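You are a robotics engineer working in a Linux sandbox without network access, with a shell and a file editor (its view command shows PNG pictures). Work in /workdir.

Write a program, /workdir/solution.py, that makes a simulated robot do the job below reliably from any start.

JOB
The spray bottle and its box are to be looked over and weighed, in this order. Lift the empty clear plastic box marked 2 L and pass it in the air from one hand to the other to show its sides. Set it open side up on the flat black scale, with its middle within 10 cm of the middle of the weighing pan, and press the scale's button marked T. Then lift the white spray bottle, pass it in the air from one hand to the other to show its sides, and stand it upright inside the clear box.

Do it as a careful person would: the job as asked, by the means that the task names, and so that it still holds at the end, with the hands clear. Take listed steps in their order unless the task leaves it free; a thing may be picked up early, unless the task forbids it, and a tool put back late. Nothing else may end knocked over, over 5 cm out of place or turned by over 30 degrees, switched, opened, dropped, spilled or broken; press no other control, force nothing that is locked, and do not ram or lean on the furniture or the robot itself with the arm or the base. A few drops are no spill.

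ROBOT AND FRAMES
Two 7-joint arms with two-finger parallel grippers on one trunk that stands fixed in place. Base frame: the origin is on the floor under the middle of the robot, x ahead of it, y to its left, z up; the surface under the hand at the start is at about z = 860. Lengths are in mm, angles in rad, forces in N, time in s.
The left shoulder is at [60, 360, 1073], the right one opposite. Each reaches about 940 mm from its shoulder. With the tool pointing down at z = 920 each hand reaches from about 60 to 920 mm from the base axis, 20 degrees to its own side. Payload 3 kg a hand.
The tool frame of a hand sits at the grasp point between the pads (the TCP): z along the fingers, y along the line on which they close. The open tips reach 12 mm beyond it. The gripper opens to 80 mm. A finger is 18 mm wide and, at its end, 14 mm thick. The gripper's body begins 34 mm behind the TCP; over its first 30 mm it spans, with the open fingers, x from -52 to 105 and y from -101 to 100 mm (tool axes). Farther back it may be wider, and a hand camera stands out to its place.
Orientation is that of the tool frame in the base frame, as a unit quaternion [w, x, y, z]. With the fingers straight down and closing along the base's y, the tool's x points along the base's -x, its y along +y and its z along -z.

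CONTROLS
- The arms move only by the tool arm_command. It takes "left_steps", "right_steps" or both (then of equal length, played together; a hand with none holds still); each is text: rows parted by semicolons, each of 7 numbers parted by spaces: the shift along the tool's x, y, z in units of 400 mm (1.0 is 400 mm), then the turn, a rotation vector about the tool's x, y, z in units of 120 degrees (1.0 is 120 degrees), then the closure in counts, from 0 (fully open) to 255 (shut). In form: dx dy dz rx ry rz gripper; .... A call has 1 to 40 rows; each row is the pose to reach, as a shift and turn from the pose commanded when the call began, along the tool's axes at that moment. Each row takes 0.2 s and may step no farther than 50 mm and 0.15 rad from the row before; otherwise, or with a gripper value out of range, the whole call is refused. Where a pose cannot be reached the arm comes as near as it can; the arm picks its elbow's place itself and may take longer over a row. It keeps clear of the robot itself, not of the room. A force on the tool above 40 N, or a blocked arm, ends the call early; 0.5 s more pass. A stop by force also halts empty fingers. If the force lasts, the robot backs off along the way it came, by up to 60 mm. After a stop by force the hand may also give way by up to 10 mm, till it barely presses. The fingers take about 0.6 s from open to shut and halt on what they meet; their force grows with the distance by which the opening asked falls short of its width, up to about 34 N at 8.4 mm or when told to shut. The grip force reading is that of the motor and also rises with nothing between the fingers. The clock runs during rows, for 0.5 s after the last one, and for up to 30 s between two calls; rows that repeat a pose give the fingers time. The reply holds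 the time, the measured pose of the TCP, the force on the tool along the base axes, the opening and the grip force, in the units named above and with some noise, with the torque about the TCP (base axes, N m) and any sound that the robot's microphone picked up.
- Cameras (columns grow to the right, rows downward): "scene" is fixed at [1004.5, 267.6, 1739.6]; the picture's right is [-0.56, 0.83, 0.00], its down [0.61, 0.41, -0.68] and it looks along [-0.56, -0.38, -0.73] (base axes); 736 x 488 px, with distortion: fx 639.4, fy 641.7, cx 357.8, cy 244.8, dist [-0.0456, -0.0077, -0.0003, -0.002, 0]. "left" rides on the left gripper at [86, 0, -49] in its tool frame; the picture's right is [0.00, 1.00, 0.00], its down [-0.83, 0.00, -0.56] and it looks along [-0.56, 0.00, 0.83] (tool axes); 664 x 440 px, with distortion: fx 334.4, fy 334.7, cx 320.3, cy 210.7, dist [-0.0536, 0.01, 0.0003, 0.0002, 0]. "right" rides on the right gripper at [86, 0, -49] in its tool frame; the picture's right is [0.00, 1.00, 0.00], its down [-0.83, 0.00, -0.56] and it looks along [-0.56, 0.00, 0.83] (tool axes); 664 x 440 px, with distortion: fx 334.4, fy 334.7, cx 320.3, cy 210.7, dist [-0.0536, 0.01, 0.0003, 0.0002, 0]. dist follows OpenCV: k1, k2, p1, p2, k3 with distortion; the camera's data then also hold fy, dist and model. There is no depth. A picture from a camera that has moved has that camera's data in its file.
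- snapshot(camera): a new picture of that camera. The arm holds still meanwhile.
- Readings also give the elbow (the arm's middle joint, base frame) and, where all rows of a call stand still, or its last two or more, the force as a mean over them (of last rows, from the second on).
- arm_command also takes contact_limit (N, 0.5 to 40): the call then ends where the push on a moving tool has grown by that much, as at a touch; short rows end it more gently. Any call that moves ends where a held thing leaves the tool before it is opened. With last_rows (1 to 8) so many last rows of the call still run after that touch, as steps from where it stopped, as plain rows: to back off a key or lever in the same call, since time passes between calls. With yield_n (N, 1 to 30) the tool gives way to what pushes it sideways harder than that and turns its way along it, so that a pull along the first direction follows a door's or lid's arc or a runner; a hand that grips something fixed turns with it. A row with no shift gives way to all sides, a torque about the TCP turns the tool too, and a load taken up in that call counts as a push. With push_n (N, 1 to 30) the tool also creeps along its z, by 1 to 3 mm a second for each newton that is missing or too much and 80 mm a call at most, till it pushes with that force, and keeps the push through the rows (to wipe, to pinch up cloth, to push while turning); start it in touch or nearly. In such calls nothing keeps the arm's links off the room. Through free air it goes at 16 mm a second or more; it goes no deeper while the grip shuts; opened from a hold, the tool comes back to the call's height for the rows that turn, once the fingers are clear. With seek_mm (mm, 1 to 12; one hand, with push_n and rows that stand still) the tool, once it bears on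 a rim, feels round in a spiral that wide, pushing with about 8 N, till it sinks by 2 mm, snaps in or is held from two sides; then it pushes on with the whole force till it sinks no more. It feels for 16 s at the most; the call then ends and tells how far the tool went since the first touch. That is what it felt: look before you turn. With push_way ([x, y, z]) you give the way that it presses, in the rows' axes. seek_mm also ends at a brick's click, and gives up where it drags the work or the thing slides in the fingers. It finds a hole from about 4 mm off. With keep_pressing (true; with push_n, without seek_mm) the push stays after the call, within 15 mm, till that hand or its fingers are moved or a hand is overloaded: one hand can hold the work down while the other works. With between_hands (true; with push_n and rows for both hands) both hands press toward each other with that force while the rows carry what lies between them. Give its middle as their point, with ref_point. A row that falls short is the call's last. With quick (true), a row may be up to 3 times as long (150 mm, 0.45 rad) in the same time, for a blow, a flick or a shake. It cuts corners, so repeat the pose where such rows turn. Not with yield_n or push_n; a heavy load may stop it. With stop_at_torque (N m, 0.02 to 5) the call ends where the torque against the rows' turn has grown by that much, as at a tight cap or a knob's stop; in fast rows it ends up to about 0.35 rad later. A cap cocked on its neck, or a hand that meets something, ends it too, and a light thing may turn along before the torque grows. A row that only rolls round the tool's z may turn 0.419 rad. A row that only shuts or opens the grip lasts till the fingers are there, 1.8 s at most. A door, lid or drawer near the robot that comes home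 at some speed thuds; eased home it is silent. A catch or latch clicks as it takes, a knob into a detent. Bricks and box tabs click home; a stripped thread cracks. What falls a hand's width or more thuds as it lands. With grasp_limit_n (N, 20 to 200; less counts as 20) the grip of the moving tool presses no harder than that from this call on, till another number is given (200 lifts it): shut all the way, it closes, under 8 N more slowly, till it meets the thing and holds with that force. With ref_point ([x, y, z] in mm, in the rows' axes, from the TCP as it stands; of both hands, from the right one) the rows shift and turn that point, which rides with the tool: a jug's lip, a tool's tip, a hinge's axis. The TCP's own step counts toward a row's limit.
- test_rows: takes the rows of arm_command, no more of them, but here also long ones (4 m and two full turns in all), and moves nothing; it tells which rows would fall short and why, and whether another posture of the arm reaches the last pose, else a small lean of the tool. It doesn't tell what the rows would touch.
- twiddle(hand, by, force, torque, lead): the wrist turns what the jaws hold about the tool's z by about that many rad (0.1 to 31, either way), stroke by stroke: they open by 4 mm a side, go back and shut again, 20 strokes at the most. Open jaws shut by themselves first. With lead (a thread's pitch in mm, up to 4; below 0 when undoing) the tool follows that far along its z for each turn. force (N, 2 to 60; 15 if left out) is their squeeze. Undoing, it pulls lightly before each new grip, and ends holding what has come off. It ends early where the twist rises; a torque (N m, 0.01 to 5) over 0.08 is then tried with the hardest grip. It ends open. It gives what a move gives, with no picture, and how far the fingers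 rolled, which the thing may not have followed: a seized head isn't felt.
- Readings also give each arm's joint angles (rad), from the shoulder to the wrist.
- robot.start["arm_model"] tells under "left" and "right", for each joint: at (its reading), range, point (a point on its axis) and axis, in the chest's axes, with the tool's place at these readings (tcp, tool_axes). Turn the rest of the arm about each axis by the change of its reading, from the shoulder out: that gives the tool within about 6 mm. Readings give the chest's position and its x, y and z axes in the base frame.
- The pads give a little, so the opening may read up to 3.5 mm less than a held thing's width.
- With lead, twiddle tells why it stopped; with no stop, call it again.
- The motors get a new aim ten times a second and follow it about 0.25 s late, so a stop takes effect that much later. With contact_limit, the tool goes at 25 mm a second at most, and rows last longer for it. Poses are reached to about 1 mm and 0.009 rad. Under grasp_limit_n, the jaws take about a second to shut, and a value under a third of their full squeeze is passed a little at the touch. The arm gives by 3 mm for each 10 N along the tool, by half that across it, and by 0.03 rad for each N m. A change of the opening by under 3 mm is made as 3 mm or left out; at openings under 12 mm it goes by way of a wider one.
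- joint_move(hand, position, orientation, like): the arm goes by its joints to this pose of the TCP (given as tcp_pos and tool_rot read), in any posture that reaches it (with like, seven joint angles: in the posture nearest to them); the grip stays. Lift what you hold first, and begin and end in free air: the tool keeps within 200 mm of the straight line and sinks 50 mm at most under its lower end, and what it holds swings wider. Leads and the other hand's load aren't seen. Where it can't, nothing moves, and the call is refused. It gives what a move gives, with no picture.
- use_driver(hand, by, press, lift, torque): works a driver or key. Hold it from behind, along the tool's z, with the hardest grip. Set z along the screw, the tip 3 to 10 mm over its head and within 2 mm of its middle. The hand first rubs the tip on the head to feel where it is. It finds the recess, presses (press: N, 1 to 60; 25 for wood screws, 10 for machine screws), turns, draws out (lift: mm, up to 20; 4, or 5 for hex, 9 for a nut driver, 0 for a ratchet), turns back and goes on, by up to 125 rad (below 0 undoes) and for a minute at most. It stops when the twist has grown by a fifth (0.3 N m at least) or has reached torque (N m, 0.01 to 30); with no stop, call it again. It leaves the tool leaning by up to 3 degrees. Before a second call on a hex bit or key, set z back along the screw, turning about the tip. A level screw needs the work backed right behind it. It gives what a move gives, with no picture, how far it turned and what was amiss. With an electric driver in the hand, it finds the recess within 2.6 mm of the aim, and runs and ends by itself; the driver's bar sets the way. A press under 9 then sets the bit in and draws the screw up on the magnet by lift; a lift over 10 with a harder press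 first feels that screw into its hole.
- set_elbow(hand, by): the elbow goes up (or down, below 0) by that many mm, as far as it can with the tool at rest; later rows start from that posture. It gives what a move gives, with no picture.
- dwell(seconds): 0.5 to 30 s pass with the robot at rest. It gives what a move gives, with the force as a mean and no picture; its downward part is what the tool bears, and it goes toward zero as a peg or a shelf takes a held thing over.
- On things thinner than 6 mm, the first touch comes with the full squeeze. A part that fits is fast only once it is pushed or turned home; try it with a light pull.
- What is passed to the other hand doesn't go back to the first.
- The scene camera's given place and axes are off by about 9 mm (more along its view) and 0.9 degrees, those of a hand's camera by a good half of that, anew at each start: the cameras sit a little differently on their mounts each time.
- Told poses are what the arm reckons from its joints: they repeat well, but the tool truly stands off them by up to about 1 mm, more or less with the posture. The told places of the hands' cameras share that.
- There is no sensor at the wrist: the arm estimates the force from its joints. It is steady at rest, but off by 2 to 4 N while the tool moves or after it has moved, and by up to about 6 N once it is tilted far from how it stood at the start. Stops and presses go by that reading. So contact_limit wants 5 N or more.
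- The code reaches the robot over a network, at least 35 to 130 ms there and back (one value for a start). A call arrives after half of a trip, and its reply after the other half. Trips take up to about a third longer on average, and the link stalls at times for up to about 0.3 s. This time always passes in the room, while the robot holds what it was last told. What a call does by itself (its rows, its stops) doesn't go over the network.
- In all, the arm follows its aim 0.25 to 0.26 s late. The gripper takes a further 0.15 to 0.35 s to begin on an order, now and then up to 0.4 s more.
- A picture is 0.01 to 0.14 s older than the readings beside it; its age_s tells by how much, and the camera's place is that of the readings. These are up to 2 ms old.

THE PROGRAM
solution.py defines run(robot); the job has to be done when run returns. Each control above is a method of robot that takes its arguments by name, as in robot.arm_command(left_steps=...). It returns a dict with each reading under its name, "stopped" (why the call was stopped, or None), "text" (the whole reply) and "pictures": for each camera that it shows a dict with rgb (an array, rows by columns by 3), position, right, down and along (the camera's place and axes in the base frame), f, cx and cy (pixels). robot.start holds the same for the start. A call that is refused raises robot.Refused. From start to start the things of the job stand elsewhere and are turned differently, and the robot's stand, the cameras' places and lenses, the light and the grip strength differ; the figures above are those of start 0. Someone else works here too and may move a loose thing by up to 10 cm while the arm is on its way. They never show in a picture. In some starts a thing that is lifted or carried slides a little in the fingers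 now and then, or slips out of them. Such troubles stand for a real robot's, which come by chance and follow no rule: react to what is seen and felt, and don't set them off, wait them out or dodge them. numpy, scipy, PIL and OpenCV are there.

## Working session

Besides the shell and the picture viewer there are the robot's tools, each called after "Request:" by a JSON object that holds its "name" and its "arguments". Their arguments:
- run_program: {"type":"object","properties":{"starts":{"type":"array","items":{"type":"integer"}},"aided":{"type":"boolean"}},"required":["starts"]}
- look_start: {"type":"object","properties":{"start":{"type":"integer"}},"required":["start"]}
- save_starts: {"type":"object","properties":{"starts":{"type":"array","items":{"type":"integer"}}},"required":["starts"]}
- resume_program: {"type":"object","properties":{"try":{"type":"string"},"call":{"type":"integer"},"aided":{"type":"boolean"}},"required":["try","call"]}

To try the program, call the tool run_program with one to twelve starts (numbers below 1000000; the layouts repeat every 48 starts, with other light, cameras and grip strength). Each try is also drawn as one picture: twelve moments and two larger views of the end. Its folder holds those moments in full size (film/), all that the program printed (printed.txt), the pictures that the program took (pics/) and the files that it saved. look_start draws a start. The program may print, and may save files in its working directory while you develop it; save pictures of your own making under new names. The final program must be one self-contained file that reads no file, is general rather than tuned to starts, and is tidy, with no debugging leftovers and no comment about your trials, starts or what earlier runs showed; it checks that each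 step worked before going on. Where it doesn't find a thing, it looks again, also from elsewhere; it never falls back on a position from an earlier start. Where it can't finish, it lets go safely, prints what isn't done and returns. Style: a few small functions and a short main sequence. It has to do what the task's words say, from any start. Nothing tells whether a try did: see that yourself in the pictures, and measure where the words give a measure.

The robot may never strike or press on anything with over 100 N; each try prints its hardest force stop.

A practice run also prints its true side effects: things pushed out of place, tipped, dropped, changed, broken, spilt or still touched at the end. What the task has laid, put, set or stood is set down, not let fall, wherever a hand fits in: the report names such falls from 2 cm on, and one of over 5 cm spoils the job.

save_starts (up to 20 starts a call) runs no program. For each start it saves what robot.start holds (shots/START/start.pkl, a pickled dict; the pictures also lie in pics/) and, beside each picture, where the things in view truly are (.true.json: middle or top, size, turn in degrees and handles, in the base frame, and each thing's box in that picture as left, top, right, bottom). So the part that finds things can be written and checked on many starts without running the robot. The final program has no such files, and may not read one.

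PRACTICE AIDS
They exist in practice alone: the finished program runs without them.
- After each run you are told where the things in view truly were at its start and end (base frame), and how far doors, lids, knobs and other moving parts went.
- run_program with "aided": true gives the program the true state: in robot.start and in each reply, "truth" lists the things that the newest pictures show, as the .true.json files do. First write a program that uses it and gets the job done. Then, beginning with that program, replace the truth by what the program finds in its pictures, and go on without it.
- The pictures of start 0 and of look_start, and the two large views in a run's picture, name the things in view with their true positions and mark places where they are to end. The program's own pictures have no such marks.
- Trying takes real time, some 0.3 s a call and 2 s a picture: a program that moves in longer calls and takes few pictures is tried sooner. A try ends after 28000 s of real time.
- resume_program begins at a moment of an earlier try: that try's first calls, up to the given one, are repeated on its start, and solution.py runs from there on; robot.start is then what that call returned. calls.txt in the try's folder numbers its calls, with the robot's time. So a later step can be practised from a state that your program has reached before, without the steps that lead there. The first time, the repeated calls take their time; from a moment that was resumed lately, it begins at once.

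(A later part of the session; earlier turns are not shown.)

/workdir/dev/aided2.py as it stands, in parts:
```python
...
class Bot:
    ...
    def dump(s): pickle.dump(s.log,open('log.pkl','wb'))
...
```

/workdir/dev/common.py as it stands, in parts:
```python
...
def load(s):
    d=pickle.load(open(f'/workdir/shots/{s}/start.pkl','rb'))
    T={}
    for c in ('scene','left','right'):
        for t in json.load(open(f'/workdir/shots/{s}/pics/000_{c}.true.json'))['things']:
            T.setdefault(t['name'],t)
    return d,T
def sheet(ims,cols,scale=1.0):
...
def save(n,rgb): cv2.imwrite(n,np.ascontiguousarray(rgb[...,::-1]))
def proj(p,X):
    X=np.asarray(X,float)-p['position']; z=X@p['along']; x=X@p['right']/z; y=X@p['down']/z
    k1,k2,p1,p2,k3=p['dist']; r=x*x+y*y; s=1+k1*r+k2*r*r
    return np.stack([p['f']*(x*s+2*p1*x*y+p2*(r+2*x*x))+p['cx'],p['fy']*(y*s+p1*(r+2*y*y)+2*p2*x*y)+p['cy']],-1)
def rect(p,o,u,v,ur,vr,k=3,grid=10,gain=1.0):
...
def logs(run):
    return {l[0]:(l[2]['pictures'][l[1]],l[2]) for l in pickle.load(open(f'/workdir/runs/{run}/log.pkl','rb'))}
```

```bash
cd /workdir && cat dev/aided2.py && cat dev/common.py
```

```text
import numpy as np, pickle
from scipy.spatial.transform import Rotation as Rot
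TABLE=860.
UP=np.array([0,0,1.])
DOWN=np.diag([-1.,1,-1])
SHOULDER={'left':np.array([60,360,1073.]),'right':np.array([60,-360,1073.])}
def rot(v): return Rot.from_rotvec(v).as_matrix()
def rotvec(R): return Rot.from_matrix(R).as_rotvec()
def Rz(a): return rot([0,0,np.radians(a)])
def Ry(a): return rot([0,np.radians(a),0])
def Rx(a): return rot([np.radians(a),0,0])
def way(a): return Rz(a)[:,0]
def heading(v): return np.degrees(np.arctan2(v[1],v[0]))
def wrap(a): return (a+180)%360-180
def tool(az,lean=0,roll=0): return Rz(az)@Ry(-lean)@Rx(roll)@DOWN
def wrist_angle(hand,p,R):
    mid=heading(p-SHOULDER[hand])+(45 if hand=='right' else -45)
    return mid+wrap(heading(R[:,1])-90-mid)
def between(hand,a,b,f):
    u,v=wrist_angle(hand,*a),wrist_angle(hand,*b)
    A,B=Rz(-u)@a[1],Rz(-v)@b[1]
    return a[0]+(b[0]-a[0])*f,Rz(u+(v-u)*f)@A@rot(rotvec(A.T@B)*f)
class Bot:
    def __init__(s,robot):
        s.r=robot; s.s=dict(robot.start); s.grip={'left':0,'right':0}; s.log=[]
        s.aim={h:s.pose(h) for h in s.grip}
    def pose(s,h):
        w,x,y,z=s.s[h+'_tool_rot']; return np.array(s.s[h+'_tcp_pos'],float),Rot.from_quat([x,y,z,w]).as_matrix()
    def send(s,paths,**opt):
        rows={}
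        for h,path in paths.items():
            p0,R0=s.aim[h]
            rows[h+'_steps']=';'.join(' '.join('%.5f'%v for v in np.r_[R0.T@(p-p0)/400,rotvec(R0.T@R)/np.radians(120)])+' %d'%s.grip[h] for p,R in path)
        s.s.update(s.r.arm_command(**rows,**opt))
        for h,path in paths.items():
            p,R=s.pose(h); e=np.linalg.norm(p-path[-1][0]); a=np.linalg.norm(rotvec(R.T@path[-1][1]))
            s.aim[h]=path[-1] if not s.s['stopped'] and e<8 and a<0.06 else (p,R)
            print(h[0],s.s['t'],p,'e%.1f %.3f'%(e,a),'F',s.s[h+'_contact_force'],'M',s.s[h+'_wrist_torque'],'op',s.s[h+'_opening'],s.s[h+'_grip_force'],'q',np.round(s.s[h+'_joint angles'],1),s.s['stopped'] or '')
        if 'heard' in s.s['text']: print('HEARD',s.s['text'].split('heard')[-1])
        return s.s['stopped']
    def go(s,step=45,turn=0.13,opt={},**goals):
        goals={h:(np.array(g[0],float),g[1]) for h,g in goals.items()}
        size=0
        for h,g in goals.items():
            q=[between(h,s.aim[h],g,f) for f in np.linspace(0,1,9)]
            size=max(size,np.linalg.norm(g[0]-s.aim[h][0])/step,8*max(np.linalg.norm(rotvec(a[1].T@b[1])) for a,b in zip(q,q[1:]))/turn)
        n=int(np.ceil(size))+2
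        v=np.minimum(np.minimum(np.arange(1,n+1),np.arange(n,0,-1)),3.); fr=np.cumsum(v)/v.sum()
        paths={h:[between(h,s.aim[h],g,f) for f in fr] for h,g in goals.items()}
        for k in range(0,n,22):
            if s.send({h:p[k:k+22] for h,p in paths.items()},**opt): break
        return s.s['stopped']
    def shift(s,h,d,**k): return s.go(**{h:(s.aim[h][0]+d,s.aim[h][1])},**k)
    def jaw(s,h,mm,n=3,**opt):
        s.grip[h]=int(round(255*(1-mm/80))); s.send({h:[s.aim[h]]*n},**opt)
    def snap(s,c,tag=''):
        r=s.r.snapshot(camera=c); s.log.append((tag,c,{**s.s,**r})); s.truth={t['name']:t for t in r.get('truth',[])}; return r['pictures'][c]
    def tell(s,c,name,tag=''):
        s.snap(c,tag); o=s.truth.get(name); print('TRUTH',tag,o and (o['centre'],o['yaw'],o['tilt']))
    def dump(s): pickle.dump(s.log,open('log.pkl','wb'))
def look(target,az,el,dist):
    R=tool(az,90-el-34.2); al=R@np.array([-0.562,0,0.827])
    return np.array(target,float)-al*dist-R@np.array([86,0,-49.]),R
def run(robot):
    b=Bot(robot)
    try: job(b,robot)
    finally: b.dump(); print(' '*3000)
def job(b,robot):
    T={t['name']:t for t in robot.start['truth']}
    P=np.array(T['bench scale pan']['top']); o=T['spray bottle']; nz=o['yaw']+180
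    TB=np.array(T['bench scale tare button']['centre'])+[0,0,2]
    B=np.array(o['centre'])*[1,1,0]+[0,0,TABLE]-3.5*way(nz)
    X='finished parts box'; C=np.array(T[X]['centre'])*[1,1,0]+[0,0,TABLE]; yaw=T[X]['yaw']
    b.go(left=(b.aim['left'][0]*[1,1,0]+[0,0,1280],DOWN),right=(b.aim['right'][0]*[1,1,0]+[0,0,1280],DOWN))
    for k,(p,az,ln) in enumerate((([480,330,1260],50,-12),([470,230,1310],0,-18),([520,210,1220],-45,-12))):
        b.go(left=(p,tool(-az,ln)),right=(np.array(p)*[1,-1,1],tool(az,ln))); b.snap('left','sl%d'%k); b.snap('right','sr%d'%k)
    K=P*[1,1,0]+[-260,-400,TABLE]; g=70
    def cost(f):
        u=wrist_angle('right',B,tool(nz+f)); return abs(u-wrist_angle('right',K,tool(g+180+f)))+1000*(abs(u-heading(B-SHOULDER['right'])-45)>150)
    f=min((0,180),key=cost)
    b.go(left=([450,330,1300],DOWN),right=(B+[0,0,340],tool(nz+f)))
    b.tell('right','spray bottle','hover'); o=b.truth['spray bottle']; B1=np.array(o['centre'])*[1,1,0]+[0,0,TABLE]-3.5*way(o['yaw']+180)
    if np.linalg.norm(B1-B)>3: print('MOVED bottle',B,B1); B=B1; nz=o['yaw']+180; b.go(right=(B+[0,0,340],tool(nz+f))); b.tell('right','spray bottle','hover2')
    b.go(right=(B+[0,0,254],tool(nz+f)),step=20); b.tell('right','spray bottle','athead')
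    b.jaw('right',0)
    b.shift('right',[0,0,35],step=10); b.tell('right','spray bottle','headlifted')
    b.go(right=(K+[0,0,289],tool(g+180+f)),step=30)
    b.tell('right','spray bottle','headcarried')
    b.go(right=(K+[0,0,250],tool(g+180+f)),step=8,opt=dict(contact_limit=6))
    b.jaw('right',80)
    b.shift('right',[0,0,100]); b.tell('right','spray bottle','parked')
    b.go(left=look(C+[0,0,60],0,78,330)); b.tell('left',X,'boxlook'); o=b.truth[X]; C1=np.array(o['centre'])*[1,1,0]+[0,0,TABLE]
    if np.linalg.norm(C1-C)>3: print('MOVED box',C,C1)
    C=C1; yaw=o['yaw']
    # box
    psi=70+wrap(2*(yaw-70))/2
    R=tool(psi-90,0,-12); G=C+117*way(psi)+[0,0,60]
    b.go(left=(G-110*R[:,2],R),right=([450,-400,1300],DOWN)); b.tell('left',X,'boxhover')
    o=b.truth[X]; C1=np.array(o['centre'])*[1,1,0]+[0,0,TABLE]
    if np.linalg.norm(C1-C)>3: print('MOVED box late',C,C1); C=C1; psi+=wrap(2*(o['yaw']-yaw))/2; R=tool(psi-90,0,-12); G=C+117*way(psi)+[0,0,60]; b.go(left=(G-110*R[:,2],R))
    b.go(left=(G,R),step=20); b.tell('left',X,'boxat')
    b.jaw('left',0); b.tell('left',X,'boxheld')
    b.shift('left',[0,0,40],step=10); b.tell('left',X,'boxlifted')
    H=np.array([P[0]-290,30,1000.])
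    b.go(left=(H+[0,117,60],tool(0,0,-12)),step=30); b.tell('left',X,'boxcarried')
    R=tool(90,0,-12); G=H+[-70,-35,60]
    b.go(right=look(H+[0,-10,82],90,62,260)); b.tell('right',X,'rightpre0')
    b.go(right=(G-80*R[:,2],R)); b.tell('right',X,'rightpre')
    b.go(right=(G,R),step=15); b.tell('right',X,'rightat')
    b.jaw('right',0); b.jaw('left',80); b.tell('right',X,'righthas')
    b.shift('left',-90*b.aim['left'][1][:,2],step=25); b.tell('left',X,'leftsees')
    b.go(left=([480,300,1250],DOWN))
    D=P+[5,28,0]; Q=Rz(35)
    b.go(right=(D+Q@[-70,-35,60+40],Q@R),step=30); b.tell('right',X,'over')
    b.go(right=(D+Q@[-70,-35,60-8],Q@R),step=8,opt=dict(contact_limit=6)); b.tell('right',X,'down')
    b.jaw('right',60)
    b.shift('right',-90*b.aim['right'][1][:,2],step=25); b.tell('right',X,'placed')
    R=tool(35,14); tip=R@[9,0,12]
    b.grip['right']=255
    b.go(right=(TB-tip+[0,0,110]-30*way(35),R)); b.tell('right',X,'Thigh')
    b.go(right=(TB-tip+[0,0,20],R),step=25)
    b.go(right=(TB-tip+[0,0,-8],R),step=4,opt=dict(contact_limit=8))
    b.go(right=(TB-tip+[0,0,110]-30*way(35),R)); b.tell('right',X,'Tdone')
    b.grip['right']=0
    b.go(right=([520,-380,1260],DOWN))
    R=tool(g,70); G=K+[0,0,100]-20*way(g)
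    b.go(right=(K+[0,0,380]-140*way(g),tool(g,30)))
    b.go(right=(G-120*way(g)+[0,0,25],R)); b.tell('right','spray bottle','pre')
    b.go(right=(G,R),step=20); b.snap('right','atbody')
    b.jaw('right',0)
    b.shift('right',[0,0,35],step=10)
    b.go(right=([470,-100,1120],tool(90,70)),step=30); b.tell('right','spray bottle','bodycarried')
    H=np.array([470,-80,1020.])
    R=tool(-90,70); G=H+[0,17,254]
    b.go(left=look(H+[0,0,170],-135,15,280)); b.tell('left','spray bottle','leftside')
    b.go(left=(G+[0,110,20],R)); b.tell('left','spray bottle','leftpre')
    b.go(left=(G,R),step=15); b.tell('left','spray bottle','leftat')
    b.jaw('left',0); b.jaw('right',80); b.tell('left','spray bottle','lefthas')
    b.shift('right',[0,-130,0],step=25); b.tell('right','spray bottle','rightsees')
    b.go(right=([420,-450,1250],DOWN))
    E=D+25*way(125)+[0,0,4]; R=tool(-45,70); off=-17*way(-45)+[0,0,254]
    b.go(left=(E+off+[0,0,100],R),step=30); b.tell('left','spray bottle','far')
    b.go(left=(E+off+[0,0,20],R),step=20)
    b.go(left=(E+off+[0,0,-8],R),step=8,opt=dict(contact_limit=6)); b.tell('left','spray bottle','stood')
    b.jaw('left',80)
    b.shift('left',-100*way(-45)+[0,0,30],step=25); b.tell('left','spray bottle','end')
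import pickle, json, numpy as np, cv2, os
def load(s):
    d=pickle.load(open(f'/workdir/shots/{s}/start.pkl','rb'))
    T={}
    for c in ('scene','left','right'):
        for t in json.load(open(f'/workdir/shots/{s}/pics/000_{c}.true.json'))['things']:
            T.setdefault(t['name'],t)
    return d,T
def sheet(ims,cols,scale=1.0):
    ims=[cv2.resize(i,None,fx=scale,fy=scale,interpolation=cv2.INTER_AREA if scale<1 else cv2.INTER_CUBIC) for i in ims]
    h=max(i.shape[0] for i in ims); w=max(i.shape[1] for i in ims)
    rows=(len(ims)+cols-1)//cols
    S=np.zeros((rows*h,cols*w,3),np.uint8)
    for k,i in enumerate(ims):
        if i.ndim==2: i=np.dstack([i]*3)
        S[k//cols*h:k//cols*h+i.shape[0],k%cols*w:k%cols*w+i.shape[1]]=i
    return S
def save(n,rgb): cv2.imwrite(n,np.ascontiguousarray(rgb[...,::-1]))
def proj(p,X):
    X=np.asarray(X,float)-p['position']; z=X@p['along']; x=X@p['right']/z; y=X@p['down']/z
    k1,k2,p1,p2,k3=p['dist']; r=x*x+y*y; s=1+k1*r+k2*r*r
    return np.stack([p['f']*(x*s+2*p1*x*y+p2*(r+2*x*x))+p['cx'],p['fy']*(y*s+p1*(r+2*y*y)+2*p2*x*y)+p['cy']],-1)
def rect(p,o,u,v,ur,vr,k=3,grid=10,gain=1.0):
    a=np.arange(ur[0],ur[1],1/k); b=np.arange(vr[1],vr[0],-1/k)
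    X=np.array(o,float)+a[None,:,None]*np.array(u,float)+b[:,None,None]*np.array(v,float)
    uv=proj(p,X).astype(np.float32); im=cv2.remap(p['rgb'],uv[...,0],uv[...,1],cv2.INTER_CUBIC)
    im=np.clip(im*gain,0,255).astype(np.uint8); ov=im.copy()
    if grid:
        for g in range(int(np.ceil(ur[0]/grid))*grid,ur[1],grid):
            c=int((g-ur[0])*k); cv2.line(ov,(c,0),(c,len(b)),(255,0,0) if g%(5*grid)==0 else (0,0,255),1)
        for g in range(int(np.ceil(vr[0]/grid))*grid,vr[1],grid):
            c=int((vr[1]-g)*k); cv2.line(ov,(0,c),(len(a),c),(255,0,0) if g%(5*grid)==0 else (0,0,255),1)
        im=cv2.addWeighted(im,0.7,ov,0.3,0)
        for g in range(int(np.ceil(ur[0]/grid/5))*grid*5,ur[1],grid*5): cv2.putText(im,str(g),(int((g-ur[0])*k)+2,12),0,0.45,(255,255,0),1)
        for g in range(int(np.ceil(vr[0]/grid/5))*grid*5,vr[1],grid*5): cv2.putText(im,str(g),(2,int((vr[1]-g)*k)-2),0,0.45,(255,255,0),1)
    return im
def logs(run):
    return {l[0]:(l[2]['pictures'][l[1]],l[2]) for l in pickle.load(open(f'/workdir/runs/{run}/log.pkl','rb'))}
```

```bash
cd /workdir && for s in 1 2 3 4 5 6 7 8 9 10 29 42; do echo "== $s"; grep -E "MOVED|HEARD" runs/009_start$s/printed.txt | cut -c1-160; done; grep TRUTH runs/009_start5/printed.txt | cut -c1-120
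```

```text
== 1
HEARD : click
== 2
HEARD : click
== 3
HEARD : click
== 4
HEARD : click
== 5
HEARD : click
== 6
HEARD : click
== 7
HEARD : click
== 8
HEARD : click
== 9
HEARD : click
== 10
HEARD : click
== 29
HEARD : click
== 42
HEARD : click
TRUTH hover ([529.0, -299.0, 995.0], -92.0, 0)
TRUTH athead ([529.0, -299.0, 995.0], -92.0, 0)
TRUTH headlifted ([529.0, -298.0, 1029.0], -92.0, 0)
TRUTH headcarried ([522.0, -554.0, 1029.0], 70.0, 0)
TRUTH parked ([521.0, -554.0, 995.0], 70.0, 0)
TRUTH boxlook ([475.0, 127.0, 901.0], -63.0, 0)
TRUTH boxhover ([475.0, 127.0, 901.0], -63.0, 0)
TRUTH boxat ([475.0, 127.0, 901.0], -63.0, 0)
TRUTH boxheld ([476.0, 126.0, 901.0], -63.0, 0)
TRUTH boxlifted ([476.0, 126.0, 942.0], -63.0, 1)
TRUTH boxcarried ([495.0, 29.0, 1043.0], -90.0, 1)
TRUTH rightpre0 ([494.0, 30.0, 1043.0], -90.0, 1)
TRUTH rightpre ([494.0, 29.0, 1043.0], -90.0, 1)
TRUTH rightat ([494.0, 29.0, 1043.0], -90.0, 1)
TRUTH righthas ([493.0, 29.0, 1042.0], -90.0, 1)
TRUTH leftsees ([493.0, 29.0, 1042.0], -90.0, 1)
TRUTH over ([789.0, -124.0, 963.0], -55.0, 1)
TRUTH down ([789.0, -124.0, 920.0], -55.0, 1)
TRUTH placed ([790.0, -124.0, 919.0], -55.0, 0)
TRUTH Thigh ([790.0, -124.0, 919.0], -55.0, 0)
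TRUTH Tdone ([790.0, -124.0, 919.0], -55.0, 0)
TRUTH pre ([521.0, -554.0, 995.0], 70.0, 0)
TRUTH bodycarried ([469.0, -84.0, 1156.0], 90.0, 0)
TRUTH leftside ([470.0, -85.0, 1156.0], 90.0, 0)
TRUTH leftpre ([469.0, -84.0, 1156.0], 90.0, 0)
TRUTH leftat ([470.0, -85.0, 1156.0], 90.0, 0)
TRUTH lefthas ([470.0, -84.0, 1154.0], 90.0, 0)
TRUTH rightsees ([470.0, -84.0, 1154.0], 90.0, 0)
TRUTH far ([776.0, -105.0, 1116.0], 135.0, 1)
TRUTH stood ([776.0, -105.0, 1017.0], 135.0, 0)
TRUTH end ([776.0, -106.0, 1017.0], 135.0, 0)
```

```bash
cd /workdir && cat > dev/chk1.py <<'E'
import sys; sys.path.insert(0,'dev')
from common import *
import glob
for s in (1,2,3,4,5,6,7,8,9,10,29,42):
    L=logs(f'009_start{s}'); d,T=load(s)
    P=np.array(T['bench scale pan']['top'])
    def g(tag,n):
        for t in L[tag][1]['truth']:
            if t['name']==n: return t
    row=[]
    for tag,n,rel in (('boxcarried','finished parts box',1),('leftsees','finished parts box',1),('placed','finished parts box',2),('parked','spray bottle',2),('bodycarried','spray bottle',0),('rightsees','spray bottle',0),('end','spray bottle',2)):
        t=g(tag,n)
        if t is None: row.append('none'); continue
        c=np.array(t['centre'])-([0,0,0] if rel==0 else [P[0],0,0] if rel==1 else [P[0],P[1],0])
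        row.append('%s %d/%d'%(c.astype(int).tolist(),t['yaw'],t['tilt']))
    print(s,' | '.join(row))
    # other things moved?
    seen={}
    for tag in L:
        for t in L[tag][1]['truth']:
            if t['name'] in('finished parts box','spray bottle'): continue
            if t['name'] in T and 'centre' in t and 'centre' in T[t['name']]:
                e=np.linalg.norm(np.array(t['centre'])-T[t['name']]['centre'])
                if e>3: seen.setdefault(t['name'],(tag,e))
    if seen: print('   moved',seen)
E
python3 dev/chk1.py; ls runs/009_start5; head -c 1500 runs/009_start5/calls.txt
```

```text
1 [-290, 30, 1043] 90/0 | [-293, 31, 1041] 90/1 | [2, 30, 919] 125/0 | [-261, -404, 995] 70/0 | [470, -84, 1154] 90/0 | [469, -84, 1152] 90/0 | [-8, 45, 1017] 135/0
   moved {'printed hook': ('sl2', np.float64(111.66467659918243)), 'filament scrap': ('athead', np.float64(177.9100896520487)), 'spray bottle trigger': ('headlifted', np.float64(35.02855977627399)), 'index card': ('boxhover', np.float64(150.08331019803634))}
2 [-291, 30, 1039] 90/2 | [-292, 31, 1036] 90/3 | [3, 29, 919] 125/0 | [-259, -403, 995] 70/0 | [470, -80, 1151] 90/1 | [468, -80, 1149] 90/1 | [-12, 44, 1017] 135/0
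   moved {'printed hook': ('sl2', np.float64(111.66467659918243)), 'spray bottle trigger': ('headlifted', np.float64(36.0)), 'index card': ('boxhover', np.float64(150.08331019803634)), 'filament scrap': ('boxhover', np.float64(656.9208475912452))}
3 [-290, 30, 1041] -90/0 | [-291, 30, 1038] -90/2 | [5, 28, 919] -55/0 | [-260, -404, 995] 70/0 | [470, -84, 1155] 89/1 | [470, -83, 1154] 90/0 | [-8, 47, 1017] 135/0
   moved {'index card': ('sl0', np.float64(150.08331019803634)), 'printed hook': ('sl2', np.float64(111.66467659918243)), 'spray bottle trigger': ('headlifted', np.float64(35.014282800023196)), 'filament scrap': ('boxhover', np.float64(656.9208475912452))}
4 [-289, 29, 1042] -90/1 | [-294, 30, 1040] -90/1 | [2, 30, 919] -55/0 | [-261, -403, 995] 70/0 | [470, -82, 1151] 90/1 | [470, -81, 1149] 90/1 | [-10, 49, 1017] 135/0
   moved {'spray bottle trigger': ('headlifted', np.float64(35.02855977627399)), 'printed hook': ('boxlook', np.float64(111.66467659918243)), 'index card': ('boxhover', np.float64(150.08331019803634))}
5 [-288, 29, 1043] -90/1 | [-290, 29, 1042] -90/1 | [7, 26, 919] -55/0 | [-262, -404, 995] 70/0 | [469, -84, 1156] 90/0 | [470, -84, 1154] 90/0 | [-7, 44, 1017] 135/0
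   moved {'printed hook': ('sl2', np.float64(111.66467659918243)), 'spray bottle trigger': ('headlifted', np.float64(35.0)), 'filament scrap': ('headlifted', np.float64(177.9100896520487)), 'index card': ('boxhover', np.float64(150.08331019803634))}
6 [-290, 31, 1041] 90/0 | [-289, 29, 1040] 90/1 | [7, 26, 919] 124/0 | [-261, -403, 995] 70/0 | [470, -84, 1155] 90/0 | [470, -83, 1153] 90/0 | [-8, 48, 1017] 135/0
   moved {'printed hook': ('sl2', np.float64(111.66467659918243)), 'spray bottle trigger': ('headlifted', np.float64(35.014282800023196)), 'filament scrap': ('Thigh', np.float64(177.9100896520487))}
7 [-289, 31, 1041] 90/0 | [-291, 31, 1040] 90/1 | [3, 29, 919] 125/0 | [-261, -403, 995] 70/0 | [471, -82, 1155] 89/1 | [469, -82, 1154] 90/0 | [-9, 47, 1017] 135/0
   moved {'index card': ('sl0', np.float64(150.08331019803634)), 'filament scrap': ('athead', np.float64(177.9100896520487)), 'spray bottle trigger': ('headlifted', np.float64(35.014282800023196))}
8 [-288, 31, 1041] -90/0 | [-290, 31, 1037] -90/2 | [5, 28, 919] -55/0 | [-261, -405, 995] 70/0 | [470, -86, 1156] 90/0 | [470, -86, 1154] 90/1 | [-7, 47, 1017] 135/0
   moved {'printed hook': ('sl2', np.float64(111.66467659918243)), 'filament scrap': ('athead', np.float64(177.9100896520487)), 'spray bottle trigger': ('headlifted', np.float64(35.0)), 'index card': ('boxhover', np.float64(150.08331019803634))}
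9 [-290, 29, 1041] 90/0 | [-292, 30, 1040] 90/1 | [3, 28, 919] 125/0 | [-261, -403, 995] 70/0 | [471, -83, 1156] 90/0 | [468, -84, 1154] 90/1 | [-13, 48, 1017] 135/0
   moved {'spray bottle trigger': ('headlifted', np.float64(35.014282800023196)), 'printed hook': ('boxlook', np.float64(111.66467659918243)), 'index card': ('boxhover', np.float64(150.08331019803634)), 'filament scrap': ('boxhover', np.float64(656.6231796091271))}
10 [-289, 30, 1041] 90/0 | [-290, 29, 1041] 90/1 | [7, 28, 919] 125/0 | [-261, -404, 995] 70/0 | [471, -85, 1156] 90/0 | [471, -85, 1154] 90/0 | [-5, 44, 1017] 135/0
   moved {'index card': ('sl0', np.float64(150.08331019803634)), 'printed hook': ('sl2', np.float64(111.66467659918243)), 'spray bottle trigger': ('headlifted', np.float64(35.0)), 'filament scrap': ('boxhover', np.float64(656.9208475912452))}
29 [-290, 29, 1041] -90/0 | [-291, 29, 1041] -90/1 | [6, 27, 919] -55/0 | [-263, -406, 995] 70/0 | [471, -82, 1147] 90/1 | [470, -82, 1145] 90/1 | [-10, 45, 1017] 135/0
   moved {'filament scrap': ('hover', np.float64(177.9100896520487)), 'spray bottle trigger': ('headlifted', np.float64(35.014282800023196)), 'printed hook': ('boxlook', np.float64(111.66467659918243)), 'index card': ('boxhover', np.float64(150.08331019803634))}
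42 [-289, 30, 1042] 90/1 | [-293, 29, 1037] 90/2 | [3, 28, 919] 125/0 | [-260, -403, 995] 70/0 | [471, -81, 1155] 90/0 | [471, -82, 1153] 90/0 | [-7, 50, 1017] 135/0
   moved {'printed hook': ('hover', np.float64(111.66467659918243)), 'index card': ('athead', np.float64(150.08331019803634)), 'spray bottle trigger': ('headlifted', np.float64(35.014282800023196)), 'filament scrap': ('Thigh', np.float64(177.9100896520487))}
calls.txt
film
film.png
log.pkl
pics
printed.txt
solution.py
1 1.6 s arm_command
2 4.1 s arm_command
3 4.2 s snapshot
4 4.4 s snapshot
5 6.8 s arm_command
6 7.0 s snapshot
7 7.1 s snapshot
8 9.8 s arm_command
9 9.9 s snapshot
10 10.0 s snapshot
11 12.5 s arm_command
12 12.7 s snapshot
13 14.7 s arm_command
14 14.8 s snapshot
15 17.1 s arm_command
16 19.0 s arm_command
17 19.1 s snapshot
18 24.2 s arm_command
19 25.2 s arm_command
20 25.4 s snapshot
21 27.9 s arm_command
22 30.1 s arm_command
23 31.8 s arm_command
24 31.9 s snapshot
25 35.0 s arm_command
26 35.1 s snapshot
27 38.9 s arm_command
28 39.1 s snapshot
29 41.3 s arm_command
30 41.5 s snapshot
31 43.5 s arm_command
32 43.7 s snapshot
33 45.5 s arm_command
34 45.7 s snapshot
35 47.7 s arm_command
36 47.9 s snapshot
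37 51.7 s arm_command
38 51.8 s snapshot
39 53.6 s arm_command
40 53.8 s snapshot
41 56.0 s arm_command
42 56.2 s snapshot
43 58.3 s arm_command
44 60.7 s arm_command
45 61.0 s snapshot
46 62.9 s arm_command
47 63.0 s snapshot
48 64.9 s arm_command
49 69.3 s arm_command
50 69.5 s snapshot
51 72.2 s arm_command
52 72.4 s snapshot
53 75.7 s arm_command
54 77.5 s arm_command
55 77.6 s snapshot
56 81.3 s arm_command
57 81.4 s snapshot
58 83.3 s arm_command
59 85.8 s arm_command
60 87.5 s arm_command
61 87.6 s snapshot
62 90.3 s arm_command
63 93.5 s arm_command
64 95.8 s arm_command
65 95.9 s snapshot
66 98.4 s arm_command
67 98.5 s snapshot
68 100.2 s arm_command
69 102.1 s arm_command
70 106.5 s arm_command
71 106.7 s snapshot
72 111.5 s arm_command
73 111.7 s snapshot
```

```bash
cd /workdir && cat > dev/v1.py <<'E'
import sys; sys.path.insert(0,'dev')
from common import *
L=logs('009_start5')
save('out/a.png',sheet([L[t][0]['rgb'] for t in ('sl0','sl1','sl2','sr0','sr1','sr2')],3,0.85))
L=logs('009_start8')
save('out/b.png',sheet([L[t][0]['rgb'] for t in ('sl0','sl1','sl2','sr0','sr1','sr2')],3,0.85))
E
python3 dev/v1.py
```

```text
(no output)
```

View /workdir/out/a.png

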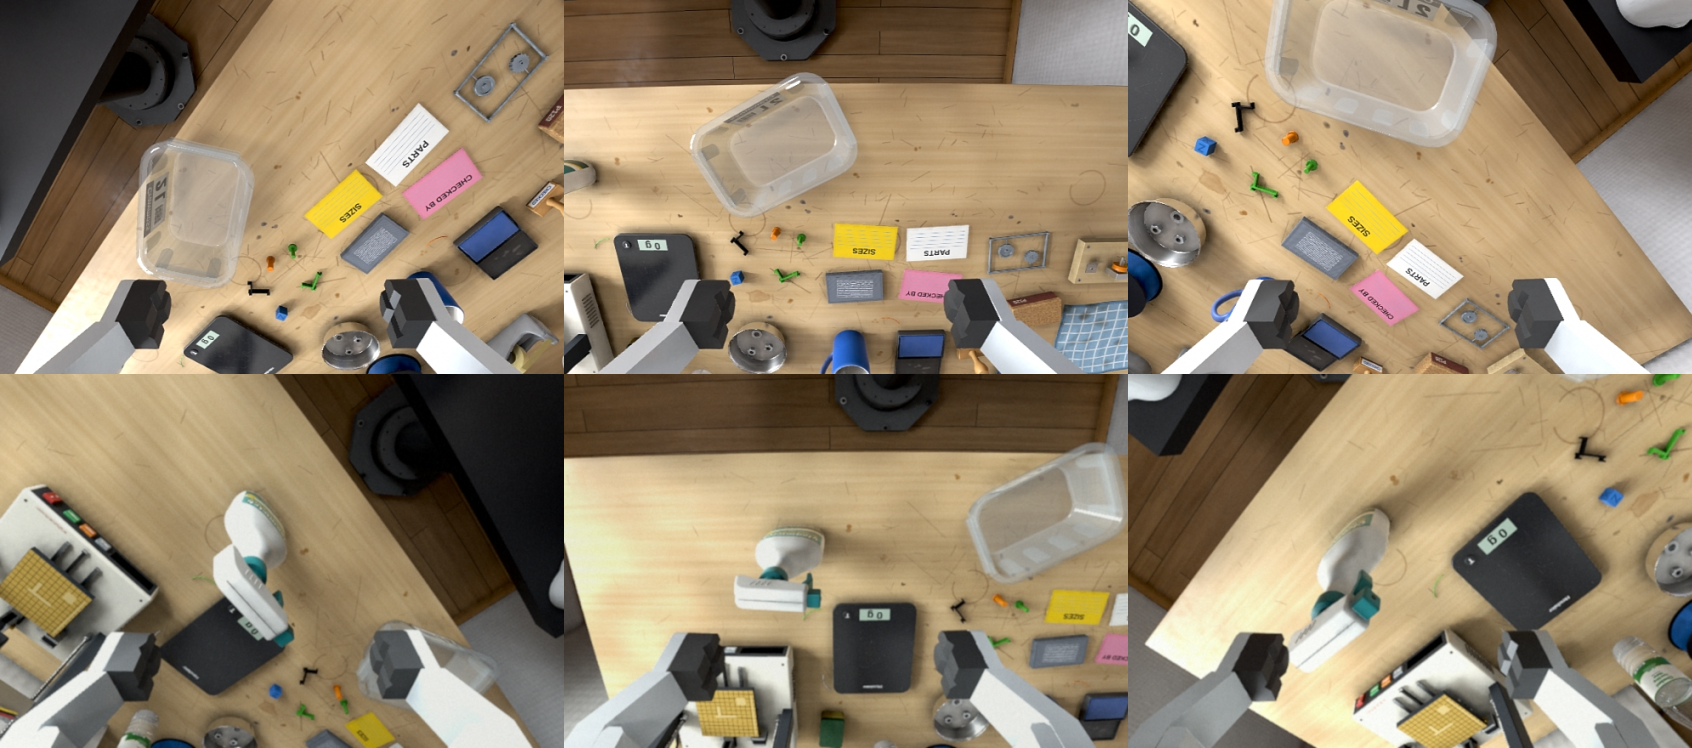

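View /workdir/out/b.png

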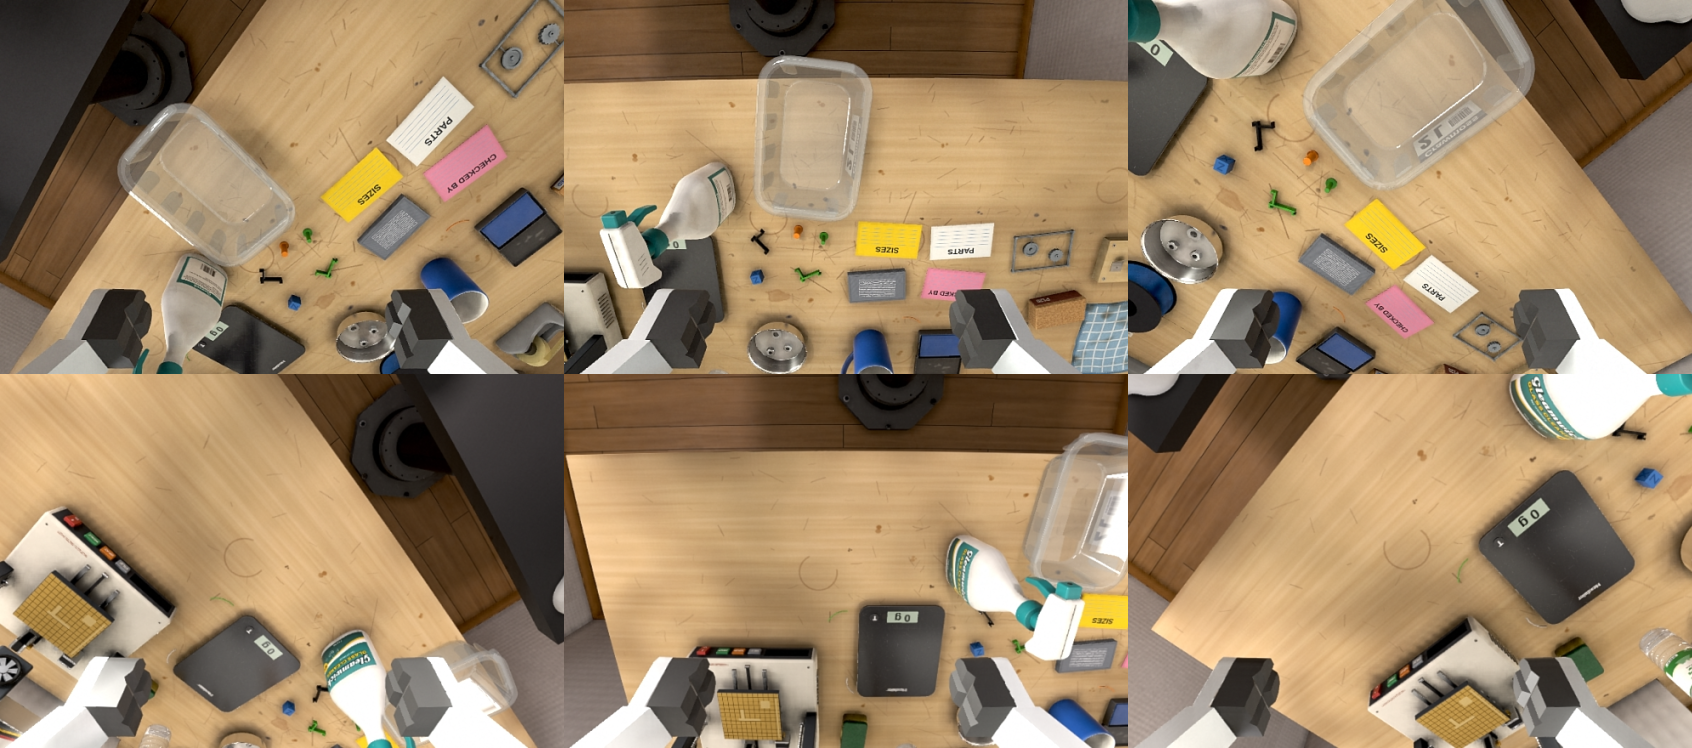

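```bash
cd /workdir && cat > dev/cal1.py <<'E'
import sys,time; sys.path.insert(0,'dev')
from common import *
from scipy.optimize import least_squares
from scipy.spatial.transform import Rotation as Rot
from itertools import combinations
TABLE=860.
def rot(v): return Rot.from_rotvec(v).as_matrix()
def axes(p): return np.column_stack([p['right'],p['down'],p['along']])
def fixed(p,c):
    A=axes(p); B=A@rot(np.radians(c[3:6])); q=dict(p)
    q.update(position=np.array(p['position'])+A@c[:3],right=B[:,0],down=B[:,1],along=B[:,2]); return q
def rays(p,uv):
    K=np.array([[p['f'],0,p['cx']],[0,p['fy'],p['cy']],[0,0,1.]])
    n=cv2.undistortPoints(np.array(uv,float).reshape(-1,1,2),K,np.array(p['dist'],float)).reshape(-1,2)
    return np.c_[n,np.ones(len(n))]
def onplane(p,r,z=TABLE):
    d=r@axes(p).T; o=np.array(p['position']); return o+d*((z-o[2])/d[:,2:])
def match(a,b):
    xs=np.arange(300,1000,1.); ys=np.arange(-700,700,1.)
    X=np.stack(np.broadcast_arrays(xs[:,None],ys[None],TABLE),-1)
    ims=[];ok=True
    for p in (a,b):
        uv=proj(p,X).astype(np.float32); h,w=p['rgb'].shape[:2]
        z=(X-p['position'])@np.array(p['along']); r=np.linalg.norm(X-p['position'],axis=-1)
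        ok=ok&(uv[...,0]>0)&(uv[...,0]<w-1)&(uv[...,1]>0)&(uv[...,1]<h-1)&(z>0.55*r)
        g=cv2.remap(p['rgb'].astype(np.float32).mean(2),uv[...,0],uv[...,1],cv2.INTER_LINEAR)
        g=np.log(g+20); ims.append(cv2.GaussianBlur(g,(0,0),1.0)-cv2.GaussianBlur(g,(0,0),6))
    m=cv2.erode(ok.astype(np.uint8),np.ones((41,41),np.uint8)); m[:45]=m[-45:]=0; m[:,:45]=m[:,-45:]=0
    pts=cv2.goodFeaturesToTrack(np.clip(ims[0],-.1,.1),250,0.002,14,mask=m,blockSize=9)
    out=[]
    for c,r in pts.reshape(-1,2).astype(int):
        s=cv2.matchTemplate(ims[1][r-42:r+43,c-42:c+43],ims[0][r-14:r+15,c-14:c+15],cv2.TM_CCOEFF_NORMED)
        i,j=np.unravel_index(s.argmax(),s.shape)
        if s[i,j]>0.7 and 0<i<56 and 0<j<56:
            di=(s[i+1,j]-s[i-1,j])/2/(2*s[i,j]-s[i+1,j]-s[i-1,j]); dj=(s[i,j+1]-s[i,j-1])/2/(2*s[i,j]-s[i,j+1]-s[i,j-1])
            out.append((X[r,c],X[r,c]+[i-28+di,j-28+dj,0]))
    out=np.array(out)
    f=lambda p,X:(X-p['position'])@axes(p)
    return f(a,out[:,0]),f(b,out[:,1])
def calibrate(ps):
    M=[(a,b,*match(a,b)) for a,b in combinations(ps,2)]
    def res(c):
        r=[(onplane(fixed(a,c),ra)-onplane(fixed(b,c),rb))[:,:2].ravel() for a,b,ra,rb in M]
        return np.concatenate(r+[c/[6,6,6,1,1,1]])
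    c=np.zeros(6)
    for sc in (4,1.5,0.5): 
        f=least_squares(res,c,loss='cauchy',f_scale=sc); c=f.x
    r=np.linalg.norm(f.fun[:-6].reshape(-1,2),axis=1)
    return c,len(r),(r<1).sum(),np.median(r)
if __name__=='__main__':
  C={}
  for s in (1,2,3,4,5,6,7,8,9,10,29,42):
    L=logs(f'009_start{s}')
    for h in 'lr':
        t=time.time(); c,n,k,m=calibrate([L[f's{h}{i}'][0] for i in range(3)]); C[s,h]=c
        print(s,h,np.round(c,2),n,k,'%.2f'%m,'%.1fs'%(time.time()-t))
  pickle.dump(C,open('out/cal.pkl','wb'))
E
python3 dev/cal1.py
```

```text
1 l [-0.75 -1.52 -0.82  0.2  -0.    0.47] 519 192 1.51 0.9s
1 r [ -1.45  -9.14 -10.57  -0.07   0.94  -1.31] 383 29 11.50 0.8s
2 l [ -0.08  -0.71 -16.68  -0.17   0.5   -0.13] 508 172 1.62 0.9s
2 r [  1.29   3.75 -11.11  -0.44   0.59  -0.64] 487 100 7.27 0.8s
3 l [-0.56  7.92 -0.47 -0.34  0.04 -0.32] 526 166 1.79 0.8s
3 r [ 1.54 -8.9   3.21 -0.34  0.71 -2.47] 499 126 5.69 0.8s
4 l [10.41 -0.69 -3.98 -0.05 -0.29  0.38] 570 242 1.26 0.9s
4 r [-0.82 -3.37  0.33  0.25  0.99 -1.81] 335 77 4.80 1.0s
5 l [ 0.09 -4.68 -8.07  0.17 -0.32  0.48] 550 251 1.17 0.8s
5 r [-0.1  -1.85 -1.71  0.24  0.73 -0.83] 393 73 7.32 0.9s
6 l [ 2.69 11.74 15.56  0.21 -0.35  0.29] 600 252 1.21 0.9s
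6 r [ 4.23 -5.68 10.23 -0.35  0.33 -0.08] 535 75 6.81 0.8s
7 l [-4.47  2.93 -8.57  0.24 -0.09  0.57] 502 148 1.79 0.8s
7 r [-8.65 -3.61 -5.04  0.14  1.01 -2.01] 382 109 4.96 0.7s
8 l [ 2.47 -4.04  2.01  0.09 -0.14  0.73] 504 233 1.13 0.8s
8 r [ 1.86 -0.27  6.92  0.18  0.11 -0.09] 481 123 6.91 0.7s
9 l [ 1.45 -1.63  5.01 -0.04 -0.11  0.03] 539 240 1.19 0.8s
9 r [-3.52  1.56 -9.26 -0.2  -0.28 -0.15] 450 96 6.98 0.8s
10 l [-1.64  4.33 12.63  0.15  0.17 -0.04] 566 228 1.55 0.8s
10 r [-4.61 -5.   -9.11 -0.07  0.63 -2.83] 474 99 7.56 0.8s
29 l [ 1.92 -4.54 -7.35  0.24 -0.39 -0.03] 467 213 1.14 0.8s
29 r [-4.04 -2.09 -5.41 -0.24 -0.17 -0.77] 265 56 4.58 0.8s
42 l [-2.2   0.84  1.26 -0.01  0.23  0.2 ] 413 166 1.67 0.8s
42 r [ 5.45  3.57 -8.1  -0.04  0.34 -0.73] 500 178 3.04 0.9s
```

```bash
cd /workdir && python3 -c "
import sys; sys.path.insert(0,'dev')
from common import *
L=logs('009_start5')
for t in L['sr1'][1]['truth']: print({k:v for k,v in t.items()})
print({k:v for k,v in L['sr1'][0].items() if k!='rgb'})
" | cut -c1-230
```

```text
{'name': 'finished parts box', 'centre': [475.0, 127.0, 901.0], 'size': [251.0, 171.0, 82.0], 'yaw': -63.0, 'tilt': 0, 'foot_top_z': [860.0, 942.0]}
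{'name': 'bench scale pan', 'top': [783.0, -150.0, 878.0], 'size': [146.0, 140.0], 'yaw': -90.0}
{'name': 'bench scale tare button', 'centre': [679.0, -205.0, 879.0], 'handles': [[679.0, -205.0, 881.0]], 'moves': 'slides', 'axis': [0.0, 0.0, -1.0], 'now': -0.0, 'shut_open': [0.0, 2.0]}
{'name': 'spray bottle', 'centre': [529.0, -299.0, 995.0], 'size': [111.0, 58.0, 270.0], 'yaw': -92.0, 'tilt': 0, 'foot_top_z': [860.0, 1130.0]}
{'name': 'tray', 'top': [475.0, 127.0, 864.0], 'size': [179.0, 99.0], 'yaw': -63.0}
{'name': 'spray bottle trigger', 'centre': [531.0, -262.0, 1085.0], 'handles': [[531.0, -255.0, 1080.0]], 'moves': 'turns', 'axis': [-1.0, 0.04, 0.0], 'pivot': [530.0, -266.0, 1108.0], 'now': -0.0, 'shut_open': [0.0, 20.0]}
{'position': array([ 404. , -229.1, 1381.9]), 'right': array([-9.0e-04,  1.0e+00, -2.1e-03]), 'down': array([0.9603, 0.0014, 0.2791]), 'along': array([ 0.2791, -0.0018, -0.9603]), 'f': 334.4, 'cx': 320.3, 'cy': 210.7, 'fy': 334.7,
```

```bash
cd /workdir && cat > dev/cal2.py <<'E'
import sys,time; sys.path.insert(0,'dev')
from cal1 import *
def calibrate2(pairs,n=1):
    def res(c):
        out=[]
        for a,b,ra,rb,ia,ib in pairs:
            A,B=fixed(a,c[6*ia:6*ia+6]),fixed(b,c[6*ib:6*ib+6])
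            d=(onplane(A,ra)-onplane(B,rb))[:,:2]; e=(onplane(A,ra,TABLE+1)-onplane(B,rb,TABLE+1))[:,:2]-d
            e/=np.linalg.norm(e,axis=1,keepdims=True)
            out+=[(d*e).sum(1),d[:,0]*e[:,1]-d[:,1]*e[:,0]]
        return np.concatenate(out+[c/np.tile([12,12,12,1,1,1],n)])
    c=np.zeros(6*n)
    for sc,l in ((4,'cauchy'),(1.5,'cauchy'),(0.7,'arctan')):
        f=least_squares(res,c,loss=l,f_scale=sc); c=f.x
    return c,len(f.fun)//2,(abs(f.fun)<.5).sum()//2
if __name__=='__main__':
  C={}
  for s in (1,2,3,4,5,6,7,8,9,10,29,42):
    L=logs(f'009_start{s}')
    V={'l':['sl0','sl1','sl2','boxlook','boxhover'],'r':['sr0','sr1','sr2','hover','parked','Thigh','headcarried']}
    views=[(t,i) for i,h in enumerate('lr') for t in V[h]]
    pairs={}
    for (ta,ia),(tb,ib) in combinations(views,2):
        try: ra,rb=match(L[ta][0],L[tb][0])
        except Exception as e: continue
        if len(ra)>15: pairs[ta,tb]=(L[ta][0],L[tb][0],ra,rb,ia,ib)
    ref,n,k=calibrate2(list(pairs.values()),2)
    sub=[v for (a,b),v in pairs.items() if a[:2] in('sl','sr') and b[:2] in ('sl','sr')]
    j,n2,k2=calibrate2(sub,2)
    own,n3,k3=calibrate2([v for v in sub if v[4]==v[5]],2)
    C[s]=ref
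    np.set_printoptions(suppress=True,linewidth=200)
    print(s,'ref',np.round(ref,1),n,k); print('   joint',np.round(j-ref,1),n2,k2); print('   own  ',np.round(own-ref,1),n3,k3)
  pickle.dump(C,open('out/cal.pkl','wb'))
E
time python3 dev/cal2.py
```

```text
1 ref [-0.6 -1.5  3.7  0.2 -0.   0.6  2.2 -2.7 -9.8 -0.   0.4  0.5] 5544 1408
   joint [ 0.2 -0.  -0.3 -0.  -0.  -0.   0.7  0.3 -0.3  0.  -0.1  0. ] 1728 548
   own   [-0.4  0.4 -4.  -0.   0.1 -0.2  0.5  0.3 -0.8  0.  -0.  -0. ] 908 341
2 ref [ -0.3  -0.9 -18.9  -0.2   0.5  -0.    1.9   4.3  -7.7  -0.4   0.5  -0.6] 6067 1833
   joint [-0.2  0.8 -1.   0.1  0.   0.  -0.6 -0.3  0.3 -0.   0.   0. ] 1910 731
   own   [-0.2  0.4  1.7  0.1  0.  -0.1 -0.6 -0.2 -3.5 -0.   0.1 -0. ] 1001 419
3 ref [-0.7  9.1 -2.3 -0.3  0.1 -0.6  4.   0.   5.2 -0.1  0.2 -0.8] 4688 1851
   joint [-0.5  0.1 -0.3 -0.   0.1  0.   0.4 -0.4  0.  -0.  -0.   0.1] 1932 783
   own   [ 0.1 -1.1  3.  -0.  -0.   0.2 -2.7 -9.2  0.6 -0.3  0.6 -1.4] 1031 387
4 ref [10.2  0.5 -5.7 -0.  -0.2  0.1  0.6  4.5  2.7  0.4  0.5  0.2] 5603 1711
   joint [-0.4 -0.6  0.  -0.   0.  -0.1 -0.2  0.4  0.2  0.   0.  -0. ] 1782 614
   own   [ 0.  -0.8  1.7 -0.  -0.   0.1 -2.5 -7.9 -5.2 -0.2  0.6 -2.2] 911 358
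5 ref [-0.1 -3.9 -4.8  0.2 -0.3  0.4  2.9  4.8 -6.   0.3  0.2  0.6] 5768 1947
   joint [ 0.4 -0.5  0.3 -0.1 -0.  -0.   0.8  0.4 -0.3  0.  -0.1 -0. ] 1881 752
   own   [ 0.1 -0.5 -3.3 -0.1 -0.   0.  -2.9 -6.2  3.2 -0.   0.5 -1.6] 949 389
6 ref [ 3.1 11.7 16.8  0.2 -0.3  0.   3.7 -2.7 13.9 -0.2  0.2  0.4] 5049 1497
   joint [-0.4  0.6  0.   0.   0.   0.1  0.3 -0.4  0.3 -0.1 -0.   0. ] 2054 809
   own   [-0.7  0.4 -0.8  0.   0.1  0.  -3.4 -7.7 -3.  -0.1  0.7 -2. ] 1141 428
7 ref [-4.3  4.4 -4.4  0.3 -0.1  0.6 -5.6  1.9 -1.6  0.   0.4  0.3] 5329 1616
   joint [ 0.3 -1.2 -0.3 -0.1 -0.  -0.1  0.5  1.4 -1.   0.1 -0.1 -0.1] 1842 710
   own   [-0.5 -1.  -3.8 -0.1  0.  -0.2 -2.7 -5.7  0.   0.1  0.5 -2.2] 890 360
8 ref [ 1.9 -2.6  5.9  0.2 -0.  -0.   1.4 -0.2  5.6  0.1  0.2 -0.2] 5647 1985
   joint [ 0.2 -1.   0.2 -0.1 -0.  -0.   0.4 -0.1 -0.6  0.  -0.1 -0. ] 1549 546
   own   [ 0.7 -1.  -4.4 -0.1 -0.2  0.7  0.2  0.2  2.2  0.  -0.1  0.1] 991 423
9 ref [  1.1  -2.7   5.   -0.1  -0.1   0.1  -4.2   2.2 -13.5  -0.2  -0.2  -0.3] 5892 1654
   joint [ 0.5  1.1 -0.7  0.1 -0.   0.   0.5 -0.5 -0.3 -0.  -0.1  0.1] 1785 705
   own   [ 0.1  1.1  0.7  0.1  0.  -0.2  0.4 -0.6  3.8 -0.  -0.1  0.1] 995 430
10 ref [-2.8  3.3 14.   0.   0.3 -0.1 -1.4 -0.5 -7.3 -0.3  0.1 -0.2] 6029 1616
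   joint [ 0.9  1.  -1.2  0.1 -0.1 -0.1  0.5  0.5 -0.9  0.  -0.1 -0. ] 1968 795
   own   [ 1.1  1.  -0.9  0.1 -0.1 -0.  -2.8 -5.4  2.5  0.2  0.5 -2.3] 1046 451
29 ref [ 2.1 -3.5 -4.5  0.3 -0.4  0.  -1.7 -1.1  3.1 -0.2 -0.5  0.1] 4555 1267
   joint [ 0.2 -0.9  0.5 -0.1 -0.  -0.  -0.1  0.1  0.2  0.  -0.   0. ] 1480 530
   own   [-0.1 -0.9 -2.7 -0.1 -0.  -0.1 -1.8  0.  -8.2 -0.   0.3 -0.7] 738 340
42 ref [-1.2  1.3  4.8  0.   0.2  0.2  6.2  3.8 -2.8 -0.   0.2 -0.5] 5260 1795
   joint [-0.3  0.2 -0.1  0.   0.   0.  -0.5 -0.   0.7  0.   0.   0. ] 1587 622
   own   [-1.3 -0.3 -4.2 -0.   0.1  0.  -0.6  0.1 -4.6  0.   0.1 -0.2] 919 415/workdir/dev/cal1.py:23: RuntimeWarning: overflow encountered in cast
  uv=proj(p,X).astype(np.float32); h,w=p['rgb'].shape[:2]

real	4m32.660s
user	4m55.609s
sys	0m22.727s
```

```bash
cd /workdir
cat > dev/data.py <<'E'
import sys; sys.path.insert(0,'/workdir/dev')
from common import *
from cal1 import fixed,rot
S=(1,2,3,4,5,6,7,8,9,10,29,42)
CAL=pickle.load(open('/workdir/out/cal.pkl','rb'))
def Rz(a): return rot([0,0,np.radians(a)])
def way(a): return Rz(a)[:,0]
def views(s):
    out={}
    for tag,c,r in pickle.load(open(f'/workdir/runs/009_start{s}/log.pkl','rb')):
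        p=fixed(r['pictures'][c],CAL[s][:6] if c=='left' else CAL[s][6:]); p['hand']=c; p['truth']={t['name']:t for t in r['truth']}; p['state']=r
        out[tag]=p
    return out
BOX='finished parts box'; BOT='spray bottle'
E
cat > dev/v2.py <<'E'
from data import *
acc=[];ims=[]
for s in S:
    V=views(s)
    p=V['boxlook']; t=p['truth'][BOX]; c=np.array(t['centre'])+[0,0,41]
    im=rect(p,c,way(t['yaw']),way(t['yaw']+90),(-150,150),(-110,110),k=3,grid=0); acc.append(im.astype(float)); ims.append(im)
m=np.mean(acc,0); m=(m+m[::-1]+m[:,::-1]+m[::-1,::-1])/4
b=m[...,2]; b=np.clip((b-b.min())/(b.max()-b.min())*255,0,255).astype(np.uint8)
b=np.dstack([b]*3)
for g in range(-150,150,10): cv2.line(b,((g+150)*3,325),((g+150)*3,335),(255,0,0),1)
for g in range(-110,110,10): cv2.line(b,(445,(g+110)*3),(455,(g+110)*3),(255,0,0),1)
save('out/a.png',sheet([b,m.astype(np.uint8),ims[0],ims[3]],2))
print(np.round(m[330,450+330:450+400:3,2])); print(np.round(m[330+210:330+285:3,450,2]))
E
cd dev && sed -i "s#'out/#'/workdir/out/#" v2.py && python3 v2.py
```

```text
[167. 166. 170. 173. 175. 176. 175. 173. 169. 163. 159. 156. 152. 149.
 138. 121. 110. 108. 107. 108. 108. 107. 108. 108.]
[134. 130. 135. 143. 152. 156. 158. 158. 160. 161. 159. 157. 153. 148.
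 139. 128. 123. 121. 120. 121. 121. 122. 123. 123. 122.]
```

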